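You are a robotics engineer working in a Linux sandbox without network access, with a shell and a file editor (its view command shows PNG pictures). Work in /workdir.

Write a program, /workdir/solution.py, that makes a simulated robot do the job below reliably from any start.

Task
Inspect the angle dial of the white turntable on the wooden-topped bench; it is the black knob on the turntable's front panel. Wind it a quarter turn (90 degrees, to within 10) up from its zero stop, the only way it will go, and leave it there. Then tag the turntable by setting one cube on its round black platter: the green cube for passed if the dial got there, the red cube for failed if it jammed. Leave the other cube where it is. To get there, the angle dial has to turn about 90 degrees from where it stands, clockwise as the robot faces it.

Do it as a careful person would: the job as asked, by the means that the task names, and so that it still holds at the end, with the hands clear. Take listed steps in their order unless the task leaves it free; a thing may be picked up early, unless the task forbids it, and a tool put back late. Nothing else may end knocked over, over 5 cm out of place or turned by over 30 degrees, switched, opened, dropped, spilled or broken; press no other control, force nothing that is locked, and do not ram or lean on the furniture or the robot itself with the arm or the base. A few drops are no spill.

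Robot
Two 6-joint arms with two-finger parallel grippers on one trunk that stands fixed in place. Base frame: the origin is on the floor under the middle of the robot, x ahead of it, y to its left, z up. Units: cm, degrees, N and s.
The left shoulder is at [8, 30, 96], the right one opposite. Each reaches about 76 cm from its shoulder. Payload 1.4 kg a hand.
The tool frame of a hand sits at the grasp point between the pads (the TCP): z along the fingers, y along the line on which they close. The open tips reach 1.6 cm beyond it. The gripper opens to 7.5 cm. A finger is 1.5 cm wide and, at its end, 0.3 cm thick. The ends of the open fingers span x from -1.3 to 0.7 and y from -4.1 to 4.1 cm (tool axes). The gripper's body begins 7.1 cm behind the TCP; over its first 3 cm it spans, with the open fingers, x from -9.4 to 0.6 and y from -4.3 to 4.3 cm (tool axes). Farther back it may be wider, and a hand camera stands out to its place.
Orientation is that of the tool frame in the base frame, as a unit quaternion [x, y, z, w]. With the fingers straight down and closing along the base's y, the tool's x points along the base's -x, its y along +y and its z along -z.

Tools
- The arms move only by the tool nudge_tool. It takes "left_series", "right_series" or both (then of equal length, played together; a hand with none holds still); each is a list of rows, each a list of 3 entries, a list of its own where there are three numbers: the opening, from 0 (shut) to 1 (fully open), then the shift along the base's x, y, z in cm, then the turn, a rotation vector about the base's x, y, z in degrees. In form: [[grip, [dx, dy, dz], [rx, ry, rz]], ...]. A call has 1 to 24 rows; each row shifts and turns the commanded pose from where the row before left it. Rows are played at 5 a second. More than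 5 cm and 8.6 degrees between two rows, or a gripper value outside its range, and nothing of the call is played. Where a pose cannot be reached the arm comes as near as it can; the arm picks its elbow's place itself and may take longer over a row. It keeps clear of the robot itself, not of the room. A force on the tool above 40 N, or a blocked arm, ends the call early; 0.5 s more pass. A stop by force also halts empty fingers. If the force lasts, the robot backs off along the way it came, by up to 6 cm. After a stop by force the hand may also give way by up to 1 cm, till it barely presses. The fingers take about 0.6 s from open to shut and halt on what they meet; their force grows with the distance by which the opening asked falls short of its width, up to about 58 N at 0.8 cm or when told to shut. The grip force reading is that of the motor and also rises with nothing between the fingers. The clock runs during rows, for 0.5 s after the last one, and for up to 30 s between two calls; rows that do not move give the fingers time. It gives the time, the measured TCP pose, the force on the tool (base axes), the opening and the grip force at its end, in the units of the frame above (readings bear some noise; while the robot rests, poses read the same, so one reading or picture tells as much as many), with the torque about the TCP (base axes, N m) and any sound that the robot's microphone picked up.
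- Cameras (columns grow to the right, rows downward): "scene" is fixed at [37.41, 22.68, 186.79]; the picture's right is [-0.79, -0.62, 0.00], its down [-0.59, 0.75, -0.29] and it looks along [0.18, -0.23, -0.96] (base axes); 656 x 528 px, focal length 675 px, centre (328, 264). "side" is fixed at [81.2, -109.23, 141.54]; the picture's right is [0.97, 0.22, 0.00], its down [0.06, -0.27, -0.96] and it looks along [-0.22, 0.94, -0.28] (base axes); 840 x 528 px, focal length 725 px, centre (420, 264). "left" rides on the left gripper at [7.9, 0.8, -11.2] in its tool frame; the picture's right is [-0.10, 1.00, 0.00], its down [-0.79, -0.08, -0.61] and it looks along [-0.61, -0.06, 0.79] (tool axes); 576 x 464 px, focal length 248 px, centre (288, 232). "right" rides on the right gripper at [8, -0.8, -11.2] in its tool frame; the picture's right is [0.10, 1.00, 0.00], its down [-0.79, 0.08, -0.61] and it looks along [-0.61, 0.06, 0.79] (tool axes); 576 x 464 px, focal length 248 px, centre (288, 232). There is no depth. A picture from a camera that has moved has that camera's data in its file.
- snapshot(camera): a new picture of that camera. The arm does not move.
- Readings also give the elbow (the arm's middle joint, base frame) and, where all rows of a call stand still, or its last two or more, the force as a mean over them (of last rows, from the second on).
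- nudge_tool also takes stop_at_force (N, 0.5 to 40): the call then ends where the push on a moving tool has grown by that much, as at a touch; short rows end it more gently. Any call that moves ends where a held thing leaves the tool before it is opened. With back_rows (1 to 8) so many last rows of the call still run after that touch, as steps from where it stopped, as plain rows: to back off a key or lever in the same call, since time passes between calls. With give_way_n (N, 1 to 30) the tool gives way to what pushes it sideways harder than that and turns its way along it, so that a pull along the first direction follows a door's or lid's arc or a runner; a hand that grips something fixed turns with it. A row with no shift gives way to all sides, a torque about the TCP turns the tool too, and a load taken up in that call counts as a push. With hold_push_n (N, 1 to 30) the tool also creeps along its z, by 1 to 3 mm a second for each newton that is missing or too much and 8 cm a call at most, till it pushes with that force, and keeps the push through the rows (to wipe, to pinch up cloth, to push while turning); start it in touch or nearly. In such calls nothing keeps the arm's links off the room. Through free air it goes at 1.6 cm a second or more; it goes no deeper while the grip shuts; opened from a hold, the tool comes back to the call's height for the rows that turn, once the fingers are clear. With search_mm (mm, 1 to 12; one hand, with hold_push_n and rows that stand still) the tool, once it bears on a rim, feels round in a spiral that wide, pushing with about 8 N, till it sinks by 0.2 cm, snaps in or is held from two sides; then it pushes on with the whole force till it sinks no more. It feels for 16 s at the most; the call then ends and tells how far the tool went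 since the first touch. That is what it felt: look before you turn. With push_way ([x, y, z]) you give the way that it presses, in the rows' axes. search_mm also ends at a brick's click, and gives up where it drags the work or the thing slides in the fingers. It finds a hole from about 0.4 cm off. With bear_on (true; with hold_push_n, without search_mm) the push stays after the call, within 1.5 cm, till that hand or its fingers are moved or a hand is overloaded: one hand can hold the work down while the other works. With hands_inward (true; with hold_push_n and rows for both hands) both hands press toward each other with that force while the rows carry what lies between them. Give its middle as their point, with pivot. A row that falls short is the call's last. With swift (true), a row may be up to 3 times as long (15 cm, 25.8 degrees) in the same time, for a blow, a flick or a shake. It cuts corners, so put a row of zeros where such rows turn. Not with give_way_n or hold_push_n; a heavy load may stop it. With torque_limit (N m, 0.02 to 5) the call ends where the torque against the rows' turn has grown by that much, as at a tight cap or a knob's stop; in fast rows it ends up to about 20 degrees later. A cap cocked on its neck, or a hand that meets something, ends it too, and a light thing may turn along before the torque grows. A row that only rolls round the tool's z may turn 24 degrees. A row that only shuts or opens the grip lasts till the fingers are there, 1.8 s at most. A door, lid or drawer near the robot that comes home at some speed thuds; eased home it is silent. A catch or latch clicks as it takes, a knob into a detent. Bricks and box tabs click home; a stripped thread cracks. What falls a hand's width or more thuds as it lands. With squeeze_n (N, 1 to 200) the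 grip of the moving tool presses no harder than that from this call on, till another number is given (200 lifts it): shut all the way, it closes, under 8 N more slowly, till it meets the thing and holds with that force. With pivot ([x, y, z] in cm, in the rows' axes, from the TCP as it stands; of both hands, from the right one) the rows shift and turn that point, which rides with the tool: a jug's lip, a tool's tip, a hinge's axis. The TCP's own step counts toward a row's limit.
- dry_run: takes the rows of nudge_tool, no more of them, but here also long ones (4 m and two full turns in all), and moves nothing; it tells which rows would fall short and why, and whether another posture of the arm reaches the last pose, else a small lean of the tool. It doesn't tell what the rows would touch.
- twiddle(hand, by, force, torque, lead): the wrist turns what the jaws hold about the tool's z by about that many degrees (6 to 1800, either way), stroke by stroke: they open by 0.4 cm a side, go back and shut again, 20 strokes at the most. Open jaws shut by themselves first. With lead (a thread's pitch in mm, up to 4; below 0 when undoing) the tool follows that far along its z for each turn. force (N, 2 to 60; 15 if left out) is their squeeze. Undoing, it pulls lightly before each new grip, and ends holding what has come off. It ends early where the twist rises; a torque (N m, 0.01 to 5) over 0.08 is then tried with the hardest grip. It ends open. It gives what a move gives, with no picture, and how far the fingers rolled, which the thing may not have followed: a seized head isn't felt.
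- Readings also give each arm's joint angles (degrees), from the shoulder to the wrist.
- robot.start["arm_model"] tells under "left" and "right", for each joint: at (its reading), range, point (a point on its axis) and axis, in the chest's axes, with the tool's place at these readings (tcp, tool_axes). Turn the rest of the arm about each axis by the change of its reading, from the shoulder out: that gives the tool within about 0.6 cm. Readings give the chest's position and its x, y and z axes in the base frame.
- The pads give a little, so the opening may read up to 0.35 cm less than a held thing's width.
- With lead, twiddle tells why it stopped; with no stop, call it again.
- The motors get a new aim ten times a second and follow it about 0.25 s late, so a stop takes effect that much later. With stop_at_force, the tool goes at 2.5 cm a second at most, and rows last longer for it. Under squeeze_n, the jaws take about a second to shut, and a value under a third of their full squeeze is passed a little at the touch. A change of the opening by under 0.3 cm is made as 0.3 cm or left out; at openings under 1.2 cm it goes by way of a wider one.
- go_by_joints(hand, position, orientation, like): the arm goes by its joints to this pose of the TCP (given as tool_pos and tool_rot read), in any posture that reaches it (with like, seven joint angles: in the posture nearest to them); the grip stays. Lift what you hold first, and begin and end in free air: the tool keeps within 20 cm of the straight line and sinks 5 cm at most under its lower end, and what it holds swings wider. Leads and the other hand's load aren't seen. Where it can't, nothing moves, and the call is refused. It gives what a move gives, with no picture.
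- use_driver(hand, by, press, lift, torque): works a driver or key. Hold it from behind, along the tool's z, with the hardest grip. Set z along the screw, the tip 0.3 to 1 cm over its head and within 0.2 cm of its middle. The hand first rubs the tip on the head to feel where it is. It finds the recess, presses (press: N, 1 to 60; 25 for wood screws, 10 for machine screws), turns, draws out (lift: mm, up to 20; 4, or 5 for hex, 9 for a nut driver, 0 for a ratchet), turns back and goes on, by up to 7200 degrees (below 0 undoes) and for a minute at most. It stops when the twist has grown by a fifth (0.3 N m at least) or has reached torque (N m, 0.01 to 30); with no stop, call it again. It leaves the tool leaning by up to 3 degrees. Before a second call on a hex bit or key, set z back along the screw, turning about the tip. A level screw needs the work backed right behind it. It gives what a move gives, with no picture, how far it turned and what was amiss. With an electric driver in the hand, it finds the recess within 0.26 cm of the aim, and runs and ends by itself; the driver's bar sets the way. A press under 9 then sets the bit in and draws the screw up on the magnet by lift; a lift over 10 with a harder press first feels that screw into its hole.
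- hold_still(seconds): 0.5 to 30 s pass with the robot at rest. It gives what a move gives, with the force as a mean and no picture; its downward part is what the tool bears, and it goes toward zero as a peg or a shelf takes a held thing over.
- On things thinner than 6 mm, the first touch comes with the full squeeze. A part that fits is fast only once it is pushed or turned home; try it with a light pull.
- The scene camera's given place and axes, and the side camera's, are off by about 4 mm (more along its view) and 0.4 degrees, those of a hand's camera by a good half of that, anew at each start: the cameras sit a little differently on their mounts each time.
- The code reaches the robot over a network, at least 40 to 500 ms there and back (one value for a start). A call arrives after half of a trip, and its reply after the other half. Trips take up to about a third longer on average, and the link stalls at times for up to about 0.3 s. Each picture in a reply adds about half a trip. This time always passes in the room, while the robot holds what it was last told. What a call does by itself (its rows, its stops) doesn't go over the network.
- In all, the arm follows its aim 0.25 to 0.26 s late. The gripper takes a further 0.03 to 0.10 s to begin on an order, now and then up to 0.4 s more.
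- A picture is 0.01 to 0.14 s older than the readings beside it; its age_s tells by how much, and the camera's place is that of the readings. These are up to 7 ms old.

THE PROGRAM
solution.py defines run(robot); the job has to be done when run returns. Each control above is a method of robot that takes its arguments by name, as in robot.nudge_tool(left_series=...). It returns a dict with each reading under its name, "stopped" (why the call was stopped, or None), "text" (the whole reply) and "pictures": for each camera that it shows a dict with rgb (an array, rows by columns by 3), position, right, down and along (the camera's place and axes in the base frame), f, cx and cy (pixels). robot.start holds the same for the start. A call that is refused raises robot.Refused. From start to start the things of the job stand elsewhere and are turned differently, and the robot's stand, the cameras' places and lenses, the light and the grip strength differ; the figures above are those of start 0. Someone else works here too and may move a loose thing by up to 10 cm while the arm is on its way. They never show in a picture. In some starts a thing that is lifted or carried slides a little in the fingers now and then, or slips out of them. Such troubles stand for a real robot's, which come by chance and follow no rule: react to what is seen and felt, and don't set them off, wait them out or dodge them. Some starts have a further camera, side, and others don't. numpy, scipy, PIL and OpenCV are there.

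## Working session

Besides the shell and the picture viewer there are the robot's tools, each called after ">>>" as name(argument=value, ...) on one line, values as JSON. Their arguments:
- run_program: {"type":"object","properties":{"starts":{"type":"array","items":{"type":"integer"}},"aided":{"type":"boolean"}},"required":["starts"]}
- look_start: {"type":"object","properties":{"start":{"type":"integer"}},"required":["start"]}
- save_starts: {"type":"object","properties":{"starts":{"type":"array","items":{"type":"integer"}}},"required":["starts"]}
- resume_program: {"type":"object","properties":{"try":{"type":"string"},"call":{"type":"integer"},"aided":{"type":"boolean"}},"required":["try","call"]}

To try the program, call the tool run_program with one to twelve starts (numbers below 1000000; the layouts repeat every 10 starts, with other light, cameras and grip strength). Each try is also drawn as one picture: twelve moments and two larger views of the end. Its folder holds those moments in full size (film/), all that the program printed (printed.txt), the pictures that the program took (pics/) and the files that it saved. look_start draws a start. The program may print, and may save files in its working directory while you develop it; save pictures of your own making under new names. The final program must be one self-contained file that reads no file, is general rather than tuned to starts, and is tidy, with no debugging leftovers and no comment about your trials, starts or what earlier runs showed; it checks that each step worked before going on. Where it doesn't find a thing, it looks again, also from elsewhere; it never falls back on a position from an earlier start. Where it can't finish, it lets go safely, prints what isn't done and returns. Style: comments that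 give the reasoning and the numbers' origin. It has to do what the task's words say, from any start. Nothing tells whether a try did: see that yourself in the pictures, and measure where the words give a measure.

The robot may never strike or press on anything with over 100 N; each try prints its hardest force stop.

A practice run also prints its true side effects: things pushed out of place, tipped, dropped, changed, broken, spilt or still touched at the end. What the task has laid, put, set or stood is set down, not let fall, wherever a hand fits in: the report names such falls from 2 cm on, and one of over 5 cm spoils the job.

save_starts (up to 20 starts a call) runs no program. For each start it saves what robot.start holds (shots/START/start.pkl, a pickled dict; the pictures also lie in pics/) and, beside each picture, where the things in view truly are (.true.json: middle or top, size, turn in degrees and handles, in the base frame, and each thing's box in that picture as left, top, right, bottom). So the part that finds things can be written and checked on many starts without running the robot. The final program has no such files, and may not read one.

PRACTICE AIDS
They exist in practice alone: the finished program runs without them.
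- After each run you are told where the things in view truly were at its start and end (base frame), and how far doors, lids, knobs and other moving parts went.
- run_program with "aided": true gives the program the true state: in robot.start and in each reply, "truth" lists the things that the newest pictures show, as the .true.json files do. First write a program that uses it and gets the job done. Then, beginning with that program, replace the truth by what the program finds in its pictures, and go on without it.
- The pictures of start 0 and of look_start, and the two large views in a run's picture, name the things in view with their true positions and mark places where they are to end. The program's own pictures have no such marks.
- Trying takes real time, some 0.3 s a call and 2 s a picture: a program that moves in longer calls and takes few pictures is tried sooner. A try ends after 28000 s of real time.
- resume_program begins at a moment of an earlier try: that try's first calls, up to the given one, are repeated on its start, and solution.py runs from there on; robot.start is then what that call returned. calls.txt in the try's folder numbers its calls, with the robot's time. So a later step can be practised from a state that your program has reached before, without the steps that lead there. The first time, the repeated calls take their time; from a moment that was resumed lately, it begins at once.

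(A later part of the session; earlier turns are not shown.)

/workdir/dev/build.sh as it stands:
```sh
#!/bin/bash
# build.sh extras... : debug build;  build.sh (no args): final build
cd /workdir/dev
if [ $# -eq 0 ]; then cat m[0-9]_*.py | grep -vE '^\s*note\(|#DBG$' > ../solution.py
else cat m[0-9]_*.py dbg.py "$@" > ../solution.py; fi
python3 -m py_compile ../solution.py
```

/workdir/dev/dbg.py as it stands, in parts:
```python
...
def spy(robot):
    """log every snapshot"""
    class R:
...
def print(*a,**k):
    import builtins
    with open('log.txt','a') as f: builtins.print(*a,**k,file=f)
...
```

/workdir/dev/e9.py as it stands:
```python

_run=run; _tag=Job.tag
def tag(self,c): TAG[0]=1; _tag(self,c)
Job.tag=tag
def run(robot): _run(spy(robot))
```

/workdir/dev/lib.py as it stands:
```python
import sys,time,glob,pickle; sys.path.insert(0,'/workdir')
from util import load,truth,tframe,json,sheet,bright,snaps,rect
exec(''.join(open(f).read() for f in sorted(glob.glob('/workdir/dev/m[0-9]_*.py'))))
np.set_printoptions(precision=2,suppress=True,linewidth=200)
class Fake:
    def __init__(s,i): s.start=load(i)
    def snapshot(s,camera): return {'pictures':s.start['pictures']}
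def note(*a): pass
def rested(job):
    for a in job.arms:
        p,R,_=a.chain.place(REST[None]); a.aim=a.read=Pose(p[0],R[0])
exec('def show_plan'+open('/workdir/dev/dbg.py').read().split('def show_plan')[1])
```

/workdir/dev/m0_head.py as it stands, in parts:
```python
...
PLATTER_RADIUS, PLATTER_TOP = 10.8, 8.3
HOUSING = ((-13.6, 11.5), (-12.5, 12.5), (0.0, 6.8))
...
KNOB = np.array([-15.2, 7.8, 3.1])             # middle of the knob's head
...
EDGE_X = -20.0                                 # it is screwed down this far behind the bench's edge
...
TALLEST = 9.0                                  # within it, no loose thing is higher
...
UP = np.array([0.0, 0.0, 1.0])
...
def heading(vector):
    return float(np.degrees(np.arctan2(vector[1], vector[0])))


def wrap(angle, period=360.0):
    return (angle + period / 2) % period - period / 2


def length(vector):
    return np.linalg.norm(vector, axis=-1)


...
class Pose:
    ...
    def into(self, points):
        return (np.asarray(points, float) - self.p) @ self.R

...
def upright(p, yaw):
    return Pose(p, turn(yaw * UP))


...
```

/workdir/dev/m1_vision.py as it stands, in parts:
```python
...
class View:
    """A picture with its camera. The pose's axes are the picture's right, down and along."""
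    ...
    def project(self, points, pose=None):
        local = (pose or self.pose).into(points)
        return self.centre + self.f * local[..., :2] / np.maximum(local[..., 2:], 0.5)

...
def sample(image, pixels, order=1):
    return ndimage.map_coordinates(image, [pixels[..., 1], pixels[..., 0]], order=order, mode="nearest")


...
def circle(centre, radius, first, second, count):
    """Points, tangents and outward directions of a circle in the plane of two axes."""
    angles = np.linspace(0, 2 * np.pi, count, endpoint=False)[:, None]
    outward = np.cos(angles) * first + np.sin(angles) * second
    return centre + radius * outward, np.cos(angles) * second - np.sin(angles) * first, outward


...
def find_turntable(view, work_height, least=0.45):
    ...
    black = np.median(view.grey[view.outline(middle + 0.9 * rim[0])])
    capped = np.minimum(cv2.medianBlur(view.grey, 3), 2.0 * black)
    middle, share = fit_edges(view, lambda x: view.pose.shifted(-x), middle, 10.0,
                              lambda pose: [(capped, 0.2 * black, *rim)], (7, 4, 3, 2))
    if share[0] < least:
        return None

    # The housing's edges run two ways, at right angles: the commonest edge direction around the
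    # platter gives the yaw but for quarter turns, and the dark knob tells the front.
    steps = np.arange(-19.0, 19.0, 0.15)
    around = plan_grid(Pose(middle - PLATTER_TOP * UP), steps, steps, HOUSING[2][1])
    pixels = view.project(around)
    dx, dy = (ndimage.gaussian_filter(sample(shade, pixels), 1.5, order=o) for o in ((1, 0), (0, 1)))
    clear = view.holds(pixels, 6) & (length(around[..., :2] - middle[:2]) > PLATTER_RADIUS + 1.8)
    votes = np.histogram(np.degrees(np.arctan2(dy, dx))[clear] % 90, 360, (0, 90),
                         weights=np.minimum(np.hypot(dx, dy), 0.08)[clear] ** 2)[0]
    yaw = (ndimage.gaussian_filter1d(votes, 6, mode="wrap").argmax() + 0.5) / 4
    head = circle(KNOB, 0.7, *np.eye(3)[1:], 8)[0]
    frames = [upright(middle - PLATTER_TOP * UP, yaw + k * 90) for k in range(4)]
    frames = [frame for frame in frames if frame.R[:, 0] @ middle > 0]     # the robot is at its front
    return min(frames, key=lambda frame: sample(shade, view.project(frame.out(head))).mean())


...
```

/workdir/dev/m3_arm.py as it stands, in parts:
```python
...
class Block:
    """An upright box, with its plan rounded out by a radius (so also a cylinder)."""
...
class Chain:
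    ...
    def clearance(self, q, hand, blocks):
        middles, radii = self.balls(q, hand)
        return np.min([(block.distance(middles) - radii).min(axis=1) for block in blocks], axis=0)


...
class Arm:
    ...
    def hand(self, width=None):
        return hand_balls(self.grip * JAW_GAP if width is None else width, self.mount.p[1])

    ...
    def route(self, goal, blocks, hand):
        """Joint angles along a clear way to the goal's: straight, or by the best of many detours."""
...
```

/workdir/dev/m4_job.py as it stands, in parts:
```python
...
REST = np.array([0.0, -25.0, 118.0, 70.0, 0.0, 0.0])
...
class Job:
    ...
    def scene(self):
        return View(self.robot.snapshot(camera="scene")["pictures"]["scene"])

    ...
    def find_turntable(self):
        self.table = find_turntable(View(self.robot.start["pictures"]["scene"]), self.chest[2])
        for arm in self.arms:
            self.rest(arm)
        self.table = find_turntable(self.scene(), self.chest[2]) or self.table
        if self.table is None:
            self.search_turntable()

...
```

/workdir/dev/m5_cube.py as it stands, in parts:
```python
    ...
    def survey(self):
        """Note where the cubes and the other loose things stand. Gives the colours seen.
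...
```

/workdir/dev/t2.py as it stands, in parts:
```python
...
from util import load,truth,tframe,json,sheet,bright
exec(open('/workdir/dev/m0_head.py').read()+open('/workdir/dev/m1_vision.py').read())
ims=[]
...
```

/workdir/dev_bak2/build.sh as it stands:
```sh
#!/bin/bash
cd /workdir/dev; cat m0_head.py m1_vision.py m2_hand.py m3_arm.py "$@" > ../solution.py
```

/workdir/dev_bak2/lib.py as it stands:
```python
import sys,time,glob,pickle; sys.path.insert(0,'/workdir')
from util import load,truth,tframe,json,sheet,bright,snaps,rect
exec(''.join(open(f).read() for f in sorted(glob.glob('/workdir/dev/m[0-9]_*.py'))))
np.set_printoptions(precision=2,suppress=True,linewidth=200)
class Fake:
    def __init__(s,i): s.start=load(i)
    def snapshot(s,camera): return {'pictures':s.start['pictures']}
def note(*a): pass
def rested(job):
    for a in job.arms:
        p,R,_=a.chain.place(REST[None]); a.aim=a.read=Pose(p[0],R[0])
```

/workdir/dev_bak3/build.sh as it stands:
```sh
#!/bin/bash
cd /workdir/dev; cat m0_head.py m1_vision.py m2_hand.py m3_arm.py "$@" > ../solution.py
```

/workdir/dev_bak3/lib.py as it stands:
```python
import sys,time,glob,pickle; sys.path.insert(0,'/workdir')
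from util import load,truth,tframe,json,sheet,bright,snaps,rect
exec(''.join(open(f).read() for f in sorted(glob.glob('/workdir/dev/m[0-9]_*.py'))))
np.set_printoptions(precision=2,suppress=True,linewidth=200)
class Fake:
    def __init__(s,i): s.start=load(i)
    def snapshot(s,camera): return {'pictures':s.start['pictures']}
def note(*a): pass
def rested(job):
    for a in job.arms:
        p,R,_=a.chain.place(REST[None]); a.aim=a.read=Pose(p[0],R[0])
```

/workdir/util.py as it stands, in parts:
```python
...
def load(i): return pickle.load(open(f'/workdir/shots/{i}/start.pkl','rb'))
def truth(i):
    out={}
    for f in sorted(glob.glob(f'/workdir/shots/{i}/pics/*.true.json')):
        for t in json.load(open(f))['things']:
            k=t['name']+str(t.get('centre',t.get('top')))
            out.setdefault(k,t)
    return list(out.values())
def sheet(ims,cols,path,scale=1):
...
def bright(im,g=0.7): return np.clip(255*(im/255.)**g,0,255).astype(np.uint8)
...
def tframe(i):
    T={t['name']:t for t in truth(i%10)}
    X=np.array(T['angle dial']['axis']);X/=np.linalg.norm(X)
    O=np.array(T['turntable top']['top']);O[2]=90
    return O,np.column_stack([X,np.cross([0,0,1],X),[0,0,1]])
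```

View /workdir/runs/019_start112/film.png

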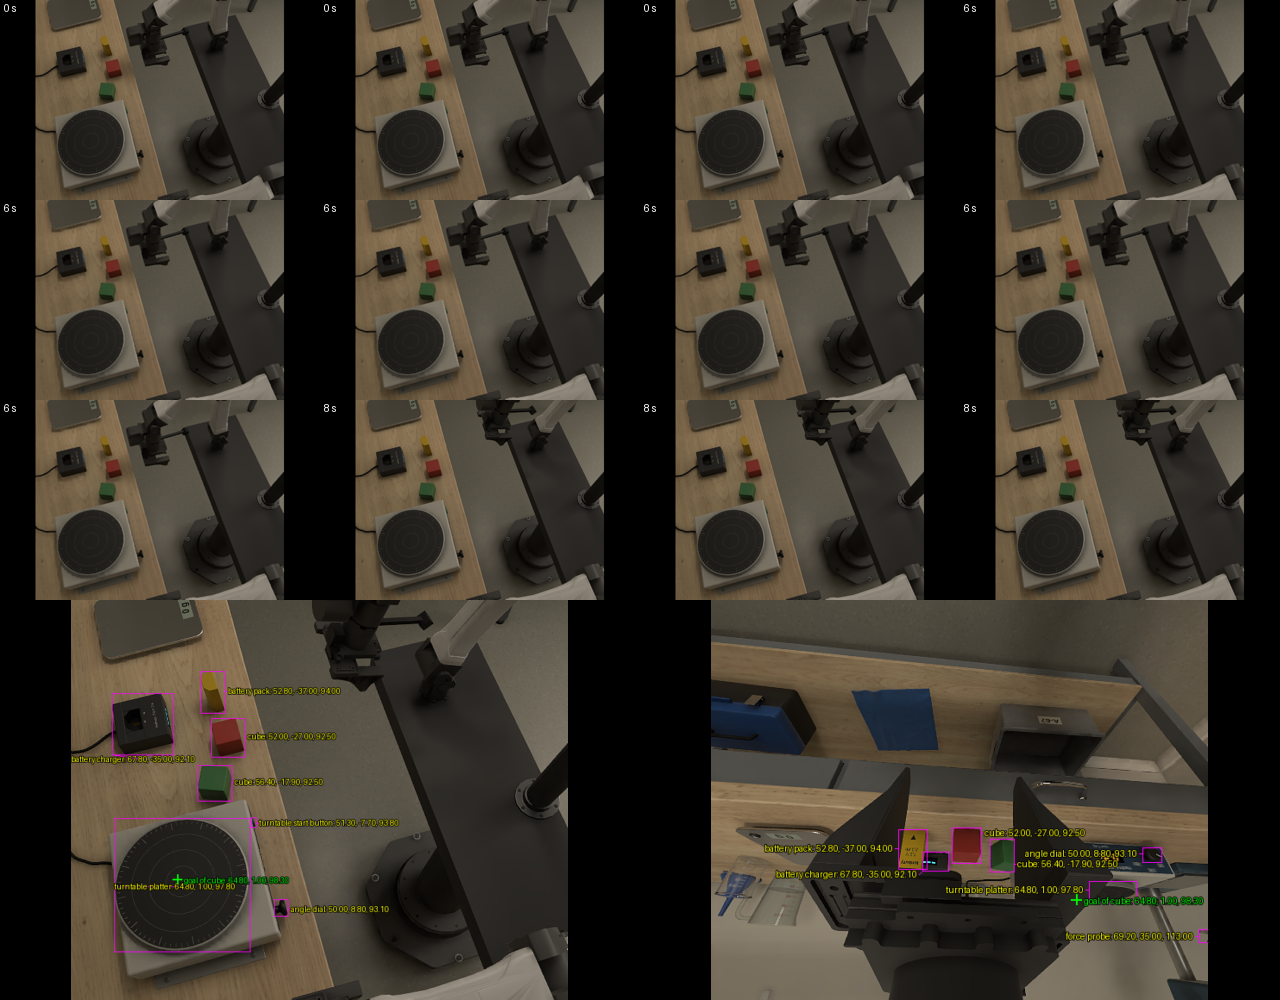

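>>> save_starts(starts=[112,122,132,142,152,162,124,134,144,154,127,137,147,121,131,141,125,135,145,155])

```text
shots/112: start.pkl, pics/000_scene.true.json, pics/000_right.true.json, pics/000_left.true.json, pics/000_side.true.json
shots/122: start.pkl, pics/000_scene.true.json, pics/000_right.true.json, pics/000_left.true.json, pics/000_side.true.json
shots/132: start.pkl, pics/000_scene.true.json, pics/000_right.true.json, pics/000_left.true.json, pics/000_side.true.json
shots/142: start.pkl, pics/000_scene.true.json, pics/000_right.true.json, pics/000_left.true.json, pics/000_side.true.json
shots/152: start.pkl, pics/000_scene.true.json, pics/000_right.true.json, pics/000_left.true.json, pics/000_side.true.json
shots/162: start.pkl, pics/000_scene.true.json, pics/000_right.true.json, pics/000_left.true.json, pics/000_side.true.json
shots/124: start.pkl, pics/000_scene.true.json, pics/000_right.true.json, pics/000_left.true.json, pics/000_side.true.json
shots/134: start.pkl, pics/000_scene.true.json, pics/000_right.true.json, pics/000_left.true.json, pics/000_side.true.json
shots/144: start.pkl, pics/000_scene.true.json, pics/000_right.true.json, pics/000_left.true.json, pics/000_side.true.json
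shots/154: start.pkl, pics/000_scene.true.json, pics/000_right.true.json, pics/000_left.true.json, pics/000_side.true.json
shots/127: start.pkl, pics/000_scene.true.json, pics/000_right.true.json, pics/000_left.true.json, pics/000_side.true.json
shots/137: start.pkl, pics/000_scene.true.json, pics/000_right.true.json, pics/000_left.true.json, pics/000_side.true.json
shots/147: start.pkl, pics/000_scene.true.json, pics/000_right.true.json, pics/000_left.true.json, pics/000_side.true.json
shots/121: start.pkl, pics/000_scene.true.json, pics/000_right.true.json, pics/000_left.true.json, pics/000_side.true.json
shots/131: start.pkl, pics/000_scene.true.json, pics/000_right.true.json, pics/000_left.true.json, pics/000_side.true.json
shots/141: start.pkl, pics/000_scene.true.json, pics/000_right.true.json, pics/000_left.true.json, pics/000_side.true.json
shots/125: start.pkl, pics/000_scene.true.json, pics/000_right.true.json, pics/000_left.true.json, pics/000_side.true.json
shots/135: start.pkl, pics/000_scene.true.json, pics/000_right.true.json, pics/000_left.true.json, pics/000_side.true.json
shots/145: start.pkl, pics/000_scene.true.json, pics/000_right.true.json, pics/000_left.true.json, pics/000_side.true.json
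shots/155: start.pkl, pics/000_scene.true.json, pics/000_right.true.json, pics/000_left.true.json, pics/000_side.true.json
```

```bash
cd /workdir && cat > dev/t_rest.py <<'EOF'
exec(open('/workdir/dev/lib.py').read())
for i in map(int,sys.argv[1:]):
    job=Job(Fake(i)); job.table=T=find_turntable(job.scene(),96.); O,R=tframe(i)
    out=f'{i} {T.p-O} {wrap(heading(T.R[:,0])-heading(R[:,0])):.1f}' if T else f'{i} NONE'
    for arm in job.arms:
        blocks=job.blocks(arm)+[Block(T, (EDGE_X, 80), (-200, HOUSING[1][0]), (0, TALLEST))]
        q=arm.route(REST,blocks,arm.hand())
        out+=f' | {arm.chain.clearance(np.array([arm.q,REST]),arm.hand(),blocks)} {q is not None}'
    print(out)
EOF
python3 dev/t_rest.py 112 122 132 142 152 162 124 134 144 154 127 137 147 121 131 141 125 135 145 155; python3 -c "
from util import *
sheet([bright(load(i)['pictures']['scene']['rgb']) for i in (112,)],1,'v/a.png',1.3)"
```

```text
112 [-0.55  0.47  0.08] -0.9 | [-1.14 10.39] True | [ 2.8 10.4] True
122 [-0.35 -0.44 -0.14] -0.1 | [-1.31 10.4 ] True | [ 3.33 10.4 ] True
132 [0.77 0.51 0.32] -0.1 | [-0.15 10.4 ] True | [ 3.56 10.4 ] True
142 [ 0.12 -0.06 -0.57] -0.6 | [-0.55 10.4 ] True | [ 3.81 10.4 ] True
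152 [ 0.32 -0.29  0.48] 0.1 | [-0.74 10.4 ] True | [ 3.23 10.4 ] True
162 [0.27 0.22 0.08] -0.1 | [-0.65 10.4 ] True | [ 3.49 10.4 ] True
124 [-0.71  0.05 -0.59] 0.1 | [-1.93 10.4 ] True | [ 3.65 10.4 ] True
134 [ 0.17 -0.18  0.73] 0.4 | [-1.21 10.39] True | [ 3.09 10.4 ] True
144 [ 0.42 -0.54  0.47] 0.4 | [-0.92 10.4 ] True | [ 3.41 10.4 ] True
154 [0.17 0.12 0.76] -0.1 | [-0.98 10.4 ] True | [ 2.85 10.4 ] True
127 [-0.36  0.99 -0.42] 1.6 | [-2.14 10.4 ] True | [ 4.15 10.4 ] True
137 [ 0.2  -0.18 -0.39] 0.1 | [-0.95 10.4 ] True | [ 3.92 10.4 ] True
147 [ 0.19 -0.13  0.69] 0.6 | [-1.17 10.4 ] True | [ 3.24 10.4 ] True
121 [ 0.58  0.76 -1.8 ] 0.1 | [10.29 10.4 ] True | [ 1.4 10.4] True
131 [0.92 0.01 0.29] -0.4 | [10.29 10.4 ] True | [ 0.34 10.4 ] True
141 [-0.05  0.61 -0.06] -0.6 | [10.29 10.4 ] True | [-0.12 10.4 ] True
125 [ 0.99  0.6  -0.24] -0.1 | [10.28 10.4 ] True | [1.31 7.3 ] True
135 [-0.32 -0.24 -0.52] 0.4 | [10.28 10.4 ] True | [1.16 7.37] True
145 [-0.14  0.76  0.96] -0.1 | [10.27 10.4 ] True | [0.33 6.  ] True
155 [-0.02  0.53 -0.99] -0.9 | [10.27 10.4 ] True | [1.21 6.83] True
```

View /workdir/v/a.png

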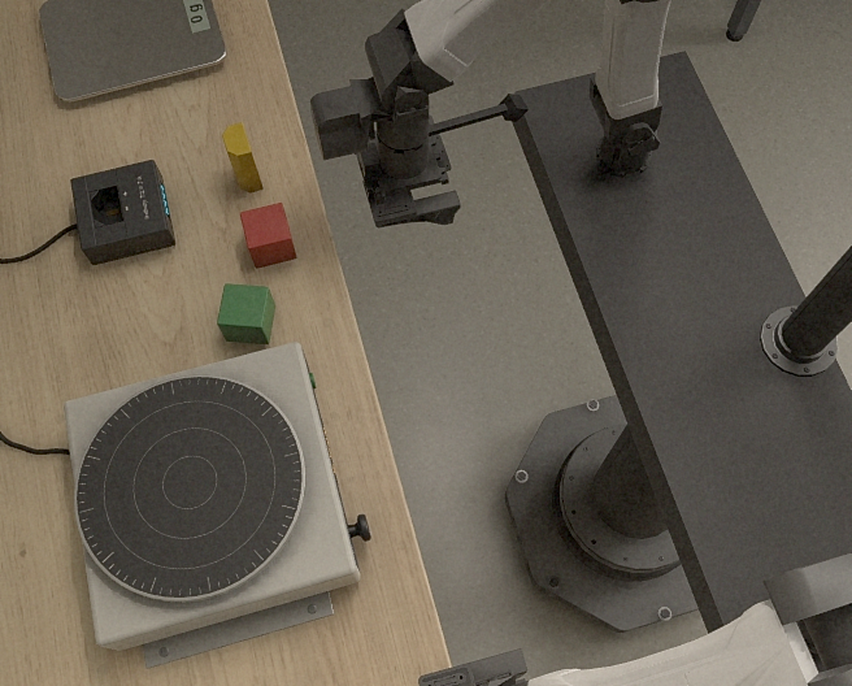

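```bash
cd /workdir && cat runs/019_start112/pics/000_scene.json; cat > dev/t_rest2.py <<'EOF'
exec(open('/workdir/dev/lib.py').read())
from PIL import Image
i=112
d=json.load(open('runs/019_start112/pics/000_scene.json')); F=Fake(i)
p=dict(F.start['pictures']['scene']); print({k:v for k,v in p.items() if k!='rgb'})
im=np.array(Image.open('runs/019_start112/pics/000_scene.png').convert('RGB')); print(abs(im.astype(int)-p['rgb']).mean())
p['rgb']=im
T=find_turntable(View(p),96.); print(T.p,heading(T.R[:,0]))
job=Job(F); job.table=T
for arm in job.arms:
    blocks=job.blocks(arm)+[Block(T, (EDGE_X, 80), (-200, HOUSING[1][0]), (0, TALLEST))]
    q=arm.route(REST,blocks,arm.hand()); print(arm.chain.clearance(np.array([arm.q,REST]),arm.hand(),blocks), q is not None)
EOF
python3 dev/t_rest2.py; cat runs/019_start112/printed.txt
```

```text
{"position": [48.24, 28.85, 185.78], "right": [-0.9622, 0.2724, 0.0], "down": [0.2512, 0.8876, -0.3861], "along": [-0.1052, -0.3715, -0.9224], "f": 708.8, "cx": 328.0, "cy": 264.0, "age_s": 0.044}{'position': array([ 48.24,  28.85, 185.78]), 'right': array([-0.96,  0.27,  0.  ]), 'down': array([ 0.25,  0.89, -0.39]), 'along': array([-0.11, -0.37, -0.92]), 'f': 708.8, 'cx': 328.0, 'cy': 264.0, 'age_s': 0.044}
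0.0
[64.25  1.47 90.08] -0.874999999999985
[-1.14 10.39] True
[ 2.8 10.4] True
```

```bash
cd /workdir && cat > dev/e10.py <<'EOF'
def run(robot):
    job=Job(spy(robot))
    pickle.dump(robot.start,open('start.pkl','wb'))
    job.table=T=find_turntable(View(robot.start["pictures"]["scene"]), job.chest[2])
    print(T.p,heading(T.R[:,0]),job.chest)
    for arm in job.arms:
        blocks=job.blocks(arm)+[Block(T, (EDGE_X, 80), (-200, HOUSING[1][0]), (0, TALLEST))]
        q=arm.route(REST,blocks,arm.hand()); print(arm.q,arm.chain.clearance(np.array([arm.q,REST]),arm.hand(),blocks), q is not None)
EOF
dev/build.sh e10.py
```

```text
(no output)
```

>>> run_program(starts=[112], aided=true)

```text
start 112: the program ran to its end; ended at 0 s after 0 calls; force stops 0; side effects: none; picture: runs/021_start112/film.png
truly, at the start (base frame, cm): angle dial middle [50.0, 8.8, 93.1], turned to -0.0 degrees (shut 0.0, open 120.0); cube middle [56.4, -17.9, 92.5], turned 159.0 degrees; turntable top top [64.8, 1.0, 98.3], turned -180.0 degrees; cube middle [52.0, -27.0, 92.5], turned -180.0 degrees; battery pack middle [52.8, -37.0, 94.0], turned -87.0 degrees; turntable start button middle [51.3, -7.7, 93.8], slid to -0.0 (shut 0.0, open 0.2); battery charger middle [67.8, -35.0, 92.1], turned -90.0 degrees; force probe middle [69.2, 35.0, 113.0], slid to -0.0 (shut 0.0, open 10.0); force gauge switch middle [62.8, 37.2, 119.6], turned to -18.0 degrees (shut -18.0, open 18.0); zero button middle [63.8, 32.9, 119.9], slid to -0.0 (shut 0.0, open 0.2); turntable platter middle [64.8, 1.0, 97.8], turned to 0.0 degrees (shut 0.0, open 360.0); left instrument bench drawer middle [64.4, -7.1, 77.7], slid to 0.0 (shut 0.0, open 41.5)
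truly, at the end (base frame, cm): angle dial middle [50.0, 8.8, 93.1], turned to -0.0 degrees (shut 0.0, open 120.0); cube middle [56.4, -17.9, 92.5], turned 159.0 degrees; turntable top top [64.8, 1.0, 98.3], turned -180.0 degrees; cube middle [52.0, -27.0, 92.5], turned -180.0 degrees; battery pack middle [52.8, -37.0, 94.0], turned -87.0 degrees; turntable start button middle [51.3, -7.7, 93.8], slid to -0.0 (shut 0.0, open 0.2); battery charger middle [67.8, -35.0, 92.1], turned -90.0 degrees; force probe middle [69.2, 35.0, 113.0], slid to -0.0 (shut 0.0, open 10.0); force gauge switch middle [62.8, 37.2, 119.6], turned to -18.0 degrees (shut -18.0, open 18.0); zero button middle [63.8, 32.9, 119.9], slid to -0.0 (shut 0.0, open 0.2); turntable platter middle [64.8, 1.0, 97.8], turned to 0.0 degrees (shut 0.0, open 360.0); left instrument bench drawer middle [64.4, -7.1, 77.7], slid to 0.0 (shut 0.0, open 41.5)
truly, parts that move: angle dial turns from 0 (shut) to 120 (open) degrees: -0 at the start, -0 to -0 on the way, -0 at the end; turntable start button slides from 0 (shut) to 2 (open) mm: -0 at the start, -0 to -0 on the way, -0 at the end; force probe slides from 0 (shut) to 100 (open) mm: -0 at the start, -0 to -0 on the way, -0 at the end; force gauge switch turns from -18 (shut) to 18 (open) degrees: -18 at the start, -18 to -18 on the way, -18 at the end; zero button slides from 0 (shut) to 2 (open) mm: -0 at the start, -0 to -0 on the way, -0 at the end; turntable platter turns from 0 (shut) to 360 (open) degrees: 0 at the start, 0 to 0 on the way, 0 at the end; left instrument bench drawer slides from 0 (shut) to 415 (open) mm: 0 at the start, 0 to 0 on the way, 0 at the end
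```

```bash
cd /workdir && cat runs/020_start112/log.txt; python3 - <<'EOF'
import pickle,numpy as np
a=pickle.load(open('runs/020_start112/start.pkl','rb')); b=pickle.load(open('shots/112/start.pkl','rb'))
for k in a:
    if k not in('pictures','arm_model','truth','text'): print(k,a[k],b.get(k))
p,q=a['pictures']['scene'],b['pictures']['scene']
print(p['rgb'].dtype,q['rgb'].dtype,abs(p['rgb'].astype(float)-q['rgb']).mean())
for k in p:
    if k!='rgb': print(k,p[k],q[k])
EOF
```

```text
cat: runs/020_start112/log.txt: No such file or directory
Traceback (most recent call last):
  File "<stdin>", line 2, in <module>
FileNotFoundError: [Errno 2] No such file or directory: 'runs/020_start112/start.pkl'
```

```bash
cd /workdir && cat runs/021_start112/log.txt; python3 - <<'EOF'
import pickle,numpy as np
a=pickle.load(open('runs/021_start112/start.pkl','rb')); b=pickle.load(open('shots/112/start.pkl','rb'))
for k in a:
    if k not in('pictures','arm_model','truth','text'): print(k,a[k],b.get(k))
p,q=a['pictures']['scene'],b['pictures']['scene']
print(p['rgb'].dtype,q['rgb'].dtype,abs(p['rgb'].astype(float)-q['rgb']).mean())
for k in p:
    if k!='rgb': print(k,p[k],q[k])
EOF
python3 -c "
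import sys; sys.path.insert(0,'/workdir')
from util import *
sheet([bright(np.array(Image.open(f'/workdir/runs/019_start112/film/{n}.png').convert('RGB'))) for n in ('00_0s','03_6s','11_8s')],3,'/workdir/v/a.png',0.7)"
```

```text
[64.24  1.47 90.07] 89.375 [ 0.    0.01 96.02]
[ 0.19 26.7  92.69 61.64 -0.46  0.19] [-28.69 -35.92] False
[  0.14   8.02 118.4   53.35  -0.34  -0.2 ] [ 6.53 10.4 ] True
stopped None None
t 0.0 0.0
left_tool_pos [39.32, 30.28, 88.87] [39.32, 30.28, 88.87]
left_tool_rot [0.0, 1.0, 0.004, -0.009] [0.0, 1.0, 0.004, -0.009]
left_ft_force [-0.8, -0.7, -0.2] [-0.8, -0.7, -0.2]
left_ft_torque [0.01, 0.0, 0.0] [0.01, 0.0, 0.0]
left_gripper_width 7.5 7.5
left_finger_force 0.0 0.0
left_joint angles [-0.3, 26.6, 0.0, 92.7, 61.6, 90.4, -0.2] [-0.3, 26.6, 0.0, 92.7, 61.6, 90.4, -0.2]
left_elbow [19.8, 30.11, 119.6] [19.8, 30.11, 119.6]
right_tool_pos [30.66, -29.85, 88.4] [30.66, -29.85, 88.4]
right_tool_rot [-0.003, 1.0, 0.003, 0.002] [-0.003, 1.0, 0.003, 0.002]
right_ft_force [0.2, 0.9, -0.6] [0.2, 0.9, -0.6]
right_ft_torque [0.0, 0.01, 0.03] [0.0, 0.01, 0.03]
right_gripper_width 7.5 7.5
right_finger_force 0.1 0.1
right_joint angles [0.1, 8.0, 0.0, 118.3, 53.5, 89.7, -0.2] [0.1, 8.0, 0.0, 118.3, 53.5, 89.7, -0.2]
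right_elbow [11.71, -29.99, 122.11] [11.71, -29.99, 122.11]
chest position [0.0, 0.01, 96.02] [0.0, 0.01, 96.02]
chest axes [[1.0, 0.0, 0.0], [0.0, 1.0, 0.0], [0.0, 0.0, 1.0]] [[1.0, 0.0, 0.0], [0.0, 1.0, 0.0], [0.0, 0.0, 1.0]]
uint8 uint8 0.0
position [ 48.24  28.85 185.78] [ 48.24  28.85 185.78]
right [-0.9622  0.2724  0.    ] [-0.9622  0.2724  0.    ]
down [ 0.2512  0.8876 -0.3861] [ 0.2512  0.8876 -0.3861]
along [-0.1052 -0.3715 -0.9224] [-0.1052 -0.3715 -0.9224]
f 708.8 708.8
cx 328.0 328.0
cy 264.0 264.0
age_s 0.044 0.044
```

View /workdir/v/a.png

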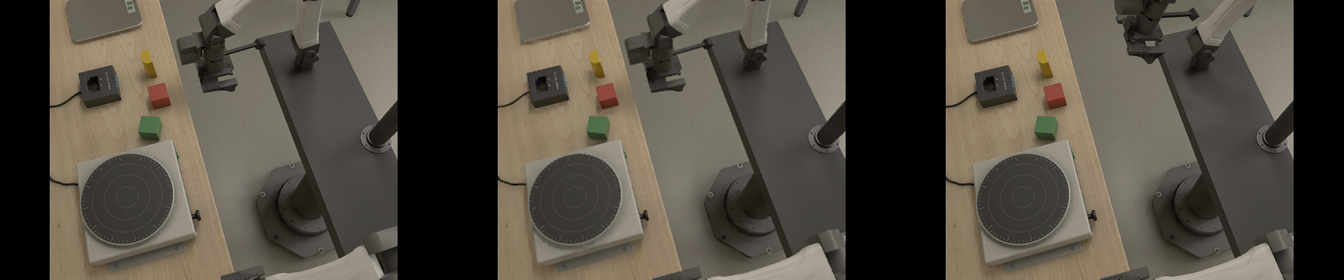

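```bash
cd /workdir && python3 - <<'EOF'
def sub(path,old,new,count=1):
    s=open(path).read(); assert s.count(old)>=1,(path,old); open(path,'w').write(s.replace(old,new,count))
p='dev/m1_vision.py'
sub(p,'''gives the yaw but for quarter turns, and the dark knob tells the front.''','''gives the yaw but for quarter turns.''')
sub(p,'''    head = circle(KNOB, 0.7, *np.eye(3)[1:], 8)[0]
    frames = [upright(middle - PLATTER_TOP * UP, yaw + k * 90) for k in range(4)]
    frames = [frame for frame in frames if frame.R[:, 0] @ middle > 0]     # the robot is at its front
    return min(frames, key=lambda frame: sample(shade, view.project(frame.out(head))).mean())
''','''
    # The robot, whose stand reaches 16 cm ahead, is in front of the bench's edge. Where that
    # leaves two ways round, the dark knob tells the front.
    frames = [upright(middle - PLATTER_TOP * UP, yaw + k * 90) for k in range(4)]
    frames = [frame for frame in frames if frame.into([0, 0, 0])[0] < EDGE_X - 16]
    head = circle(KNOB, 0.7, *np.eye(3)[1:], 8)[0]
    return min(frames, key=lambda frame: sample(shade, view.project(frame.out(head))).mean(), default=None)
''')
EOF
cat > dev/t_scene.py <<'EOF'
exec(open('/workdir/dev/lib.py').read())
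import os
E=[];C={'green':[],'red':[]}
ids=sorted(map(int,os.listdir('shots')))
if len(sys.argv)>1: ids=[i for i in ids if i>=int(sys.argv[1])]
print=lambda *a,**k: None if 'survey' in str(a[0]) else __import__('builtins').print(*a,**k)
for i in ids:
    job=Job(Fake(i)); v=job.scene(); O,R=tframe(i)
    for h in (95.7,96.3,96.02):
        T=find_turntable(v,h)
        if T is None: print(i,'NO TABLE'); continue
        E.append([*(T.p-O),wrap(heading(T.R[:,0])-heading(R[:,0]))])
        if abs(E[-1][3])>2 or length(np.array(E[-1][:3]))>2: print(i,h,np.array(E[-1]))
    if T is None: continue
    job.table=T; job.survey()
    cubes=[t for t in truth(i) if t['name']=='cube']; cubes.sort(key=lambda t:-(np.array(t['centre'])-O)@R[:,1])
    for col,t in zip(('green','red'),cubes):
        c=job.cubes.get(col)
        if c is None: print(i,col,'NONE'); continue
        C[col].append([*(T.into(c.p)-(t['centre']-O)@R)[:2],wrap(heading(c.R[:,0])-t['yaw'],90)])
        if abs(C[col][-1][2])>3 or length(np.array(C[col][-1][:2]))>.7: print(i,col,np.array(C[col][-1]))
for A in (E,C['green'],C['red']):
    A=np.array(A);print(len(A),A.mean(0),A.std(0),abs(A).max(0))
EOF
time python3 dev/t_scene.py
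```

```text
11 red NONE
16 red NONE
21 red NONE
51 red NONE
121 95.7 [ 0.58  0.76 -1.81  0.12]
121 96.3 [ 0.59  0.75 -1.82  0.12]
121 96.02 [ 0.58  0.76 -1.8   0.12]
121 red NONE
127 green [-0.69  0.28  0.22]
127 red [-0.99  0.3  -0.77]
131 red NONE
240 [0.04 0.04 0.08 0.06] [0.48 0.48 0.57 0.47] [1.04 1.3  1.82 1.62]
80 [-0.06  0.01 -0.21] [0.15 0.09 0.44] [0.69 0.28 1.33]
74 [-0.07  0.05 -0.17] [0.22 0.12 0.36] [0.99 0.3  1.59]
real	0m56.089s
user	0m55.451s
sys	0m0.863s
```

>>> save_starts(starts=[1000,1001,1002,1003,1004,1005,1006,1007,1008,1009,1010,1011,1012,1013,1014,1015,1016,1017,1018,1019])

```text
shots/1000: start.pkl, pics/000_scene.true.json, pics/000_right.true.json, pics/000_left.true.json, pics/000_side.true.json
shots/1001: start.pkl, pics/000_scene.true.json, pics/000_right.true.json, pics/000_left.true.json, pics/000_side.true.json
shots/1002: start.pkl, pics/000_scene.true.json, pics/000_right.true.json, pics/000_left.true.json, pics/000_side.true.json
shots/1003: start.pkl, pics/000_scene.true.json, pics/000_right.true.json, pics/000_left.true.json, pics/000_side.true.json
shots/1004: start.pkl, pics/000_scene.true.json, pics/000_right.true.json, pics/000_left.true.json, pics/000_side.true.json
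shots/1005: start.pkl, pics/000_scene.true.json, pics/000_right.true.json, pics/000_left.true.json, pics/000_side.true.json
shots/1006: start.pkl, pics/000_scene.true.json, pics/000_right.true.json, pics/000_left.true.json, pics/000_side.true.json
shots/1007: start.pkl, pics/000_scene.true.json, pics/000_right.true.json, pics/000_left.true.json, pics/000_side.true.json
shots/1008: start.pkl, pics/000_scene.true.json, pics/000_right.true.json, pics/000_left.true.json, pics/000_side.true.json
shots/1009: start.pkl, pics/000_scene.true.json, pics/000_right.true.json, pics/000_left.true.json, pics/000_side.true.json
shots/1010: start.pkl, pics/000_scene.true.json, pics/000_right.true.json, pics/000_left.true.json, pics/000_side.true.json
shots/1011: start.pkl, pics/000_scene.true.json, pics/000_right.true.json, pics/000_left.true.json, pics/000_side.true.json
shots/1012: start.pkl, pics/000_scene.true.json, pics/000_right.true.json, pics/000_left.true.json, pics/000_side.true.json
shots/1013: start.pkl, pics/000_scene.true.json, pics/000_right.true.json, pics/000_left.true.json, pics/000_side.true.json
shots/1014: start.pkl, pics/000_scene.true.json, pics/000_right.true.json, pics/000_left.true.json, pics/000_side.true.json
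shots/1015: start.pkl, pics/000_scene.true.json, pics/000_right.true.json, pics/000_left.true.json, pics/000_side.true.json
shots/1016: start.pkl, pics/000_scene.true.json, pics/000_right.true.json, pics/000_left.true.json, pics/000_side.true.json
shots/1017: start.pkl, pics/000_scene.true.json, pics/000_right.true.json, pics/000_left.true.json, pics/000_side.true.json
shots/1018: start.pkl, pics/000_scene.true.json, pics/000_right.true.json, pics/000_left.true.json, pics/000_side.true.json
shots/1019: start.pkl, pics/000_scene.true.json, pics/000_right.true.json, pics/000_left.true.json, pics/000_side.true.json
```

>>> save_starts(starts=[1020,1021,1022,1023,1024,1025,1026,1027,1028,1029,1030,1031,1032,1033,1034,1035,1036,1037,1038,1039])

```text
shots/1020: start.pkl, pics/000_scene.true.json, pics/000_right.true.json, pics/000_left.true.json, pics/000_side.true.json
shots/1021: start.pkl, pics/000_scene.true.json, pics/000_right.true.json, pics/000_left.true.json, pics/000_side.true.json
shots/1022: start.pkl, pics/000_scene.true.json, pics/000_right.true.json, pics/000_left.true.json, pics/000_side.true.json
shots/1023: start.pkl, pics/000_scene.true.json, pics/000_right.true.json, pics/000_left.true.json, pics/000_side.true.json
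shots/1024: start.pkl, pics/000_scene.true.json, pics/000_right.true.json, pics/000_left.true.json, pics/000_side.true.json
shots/1025: start.pkl, pics/000_scene.true.json, pics/000_right.true.json, pics/000_left.true.json, pics/000_side.true.json
shots/1026: start.pkl, pics/000_scene.true.json, pics/000_right.true.json, pics/000_left.true.json, pics/000_side.true.json
shots/1027: start.pkl, pics/000_scene.true.json, pics/000_right.true.json, pics/000_left.true.json, pics/000_side.true.json
shots/1028: start.pkl, pics/000_scene.true.json, pics/000_right.true.json, pics/000_left.true.json, pics/000_side.true.json
shots/1029: start.pkl, pics/000_scene.true.json, pics/000_right.true.json, pics/000_left.true.json, pics/000_side.true.json
shots/1030: start.pkl, pics/000_scene.true.json, pics/000_right.true.json, pics/000_left.true.json, pics/000_side.true.json
shots/1031: start.pkl, pics/000_scene.true.json, pics/000_right.true.json, pics/000_left.true.json, pics/000_side.true.json
shots/1032: start.pkl, pics/000_scene.true.json, pics/000_right.true.json, pics/000_left.true.json, pics/000_side.true.json
shots/1033: start.pkl, pics/000_scene.true.json, pics/000_right.true.json, pics/000_left.true.json, pics/000_side.true.json
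shots/1034: start.pkl, pics/000_scene.true.json, pics/000_right.true.json, pics/000_left.true.json, pics/000_side.true.json
shots/1035: start.pkl, pics/000_scene.true.json, pics/000_right.true.json, pics/000_left.true.json, pics/000_side.true.json
shots/1036: start.pkl, pics/000_scene.true.json, pics/000_right.true.json, pics/000_left.true.json, pics/000_side.true.json
shots/1037: start.pkl, pics/000_scene.true.json, pics/000_right.true.json, pics/000_left.true.json, pics/000_side.true.json
shots/1038: start.pkl, pics/000_scene.true.json, pics/000_right.true.json, pics/000_left.true.json, pics/000_side.true.json
shots/1039: start.pkl, pics/000_scene.true.json, pics/000_right.true.json, pics/000_left.true.json, pics/000_side.true.json
```

>>> save_starts(starts=[1040,1041,1042,1043,1044,1045,1046,1047,1048,1049,1050,1051,1052,1053,1054,1055,1056,1057,1058,1059])

```text
shots/1040: start.pkl, pics/000_scene.true.json, pics/000_right.true.json, pics/000_left.true.json, pics/000_side.true.json
shots/1041: start.pkl, pics/000_scene.true.json, pics/000_right.true.json, pics/000_left.true.json, pics/000_side.true.json
shots/1042: start.pkl, pics/000_scene.true.json, pics/000_right.true.json, pics/000_left.true.json, pics/000_side.true.json
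shots/1043: start.pkl, pics/000_scene.true.json, pics/000_right.true.json, pics/000_left.true.json, pics/000_side.true.json
shots/1044: start.pkl, pics/000_scene.true.json, pics/000_right.true.json, pics/000_left.true.json, pics/000_side.true.json
shots/1045: start.pkl, pics/000_scene.true.json, pics/000_right.true.json, pics/000_left.true.json, pics/000_side.true.json
shots/1046: start.pkl, pics/000_scene.true.json, pics/000_right.true.json, pics/000_left.true.json, pics/000_side.true.json
shots/1047: start.pkl, pics/000_scene.true.json, pics/000_right.true.json, pics/000_left.true.json, pics/000_side.true.json
shots/1048: start.pkl, pics/000_scene.true.json, pics/000_right.true.json, pics/000_left.true.json, pics/000_side.true.json
shots/1049: start.pkl, pics/000_scene.true.json, pics/000_right.true.json, pics/000_left.true.json, pics/000_side.true.json
shots/1050: start.pkl, pics/000_scene.true.json, pics/000_right.true.json, pics/000_left.true.json, pics/000_side.true.json
shots/1051: start.pkl, pics/000_scene.true.json, pics/000_right.true.json, pics/000_left.true.json, pics/000_side.true.json
shots/1052: start.pkl, pics/000_scene.true.json, pics/000_right.true.json, pics/000_left.true.json, pics/000_side.true.json
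shots/1053: start.pkl, pics/000_scene.true.json, pics/000_right.true.json, pics/000_left.true.json, pics/000_side.true.json
shots/1054: start.pkl, pics/000_scene.true.json, pics/000_right.true.json, pics/000_left.true.json, pics/000_side.true.json
shots/1055: start.pkl, pics/000_scene.true.json, pics/000_right.true.json, pics/000_left.true.json, pics/000_side.true.json
shots/1056: start.pkl, pics/000_scene.true.json, pics/000_right.true.json, pics/000_left.true.json, pics/000_side.true.json
shots/1057: start.pkl, pics/000_scene.true.json, pics/000_right.true.json, pics/000_left.true.json, pics/000_side.true.json
shots/1058: start.pkl, pics/000_scene.true.json, pics/000_right.true.json, pics/000_left.true.json, pics/000_side.true.json
shots/1059: start.pkl, pics/000_scene.true.json, pics/000_right.true.json, pics/000_left.true.json, pics/000_side.true.json
```

```bash
cd /workdir && time python3 dev/t_scene.py 1000
```

```text
1001 red NONE
1006 red NONE
1029 red NONE
1041 red NONE
180 [0.08 0.06 0.09 0.11] [0.5  0.47 0.63 0.38] [1.23 1.38 1.56 1.12]
60 [-0.04  0.01 -0.08] [0.13 0.1  0.46] [0.36 0.27 1.3 ]
56 [-0.05  0.04 -0.09] [0.21 0.13 0.35] [0.57 0.28 0.92]
real	0m38.434s
user	0m37.947s
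sys	0m0.676s
```

```bash
cd /workdir && python3 -c "
from util import *
sheet([bright(load(i)['pictures']['scene']['rgb']) for i in (1029,1006)],2,'v/a.png',0.7)"
cat > dev/e11.py <<'EOF'
DIAL_GOAL=150.
EOF
dev/build.sh e9.py e11.py
```

```text
(no output)
```

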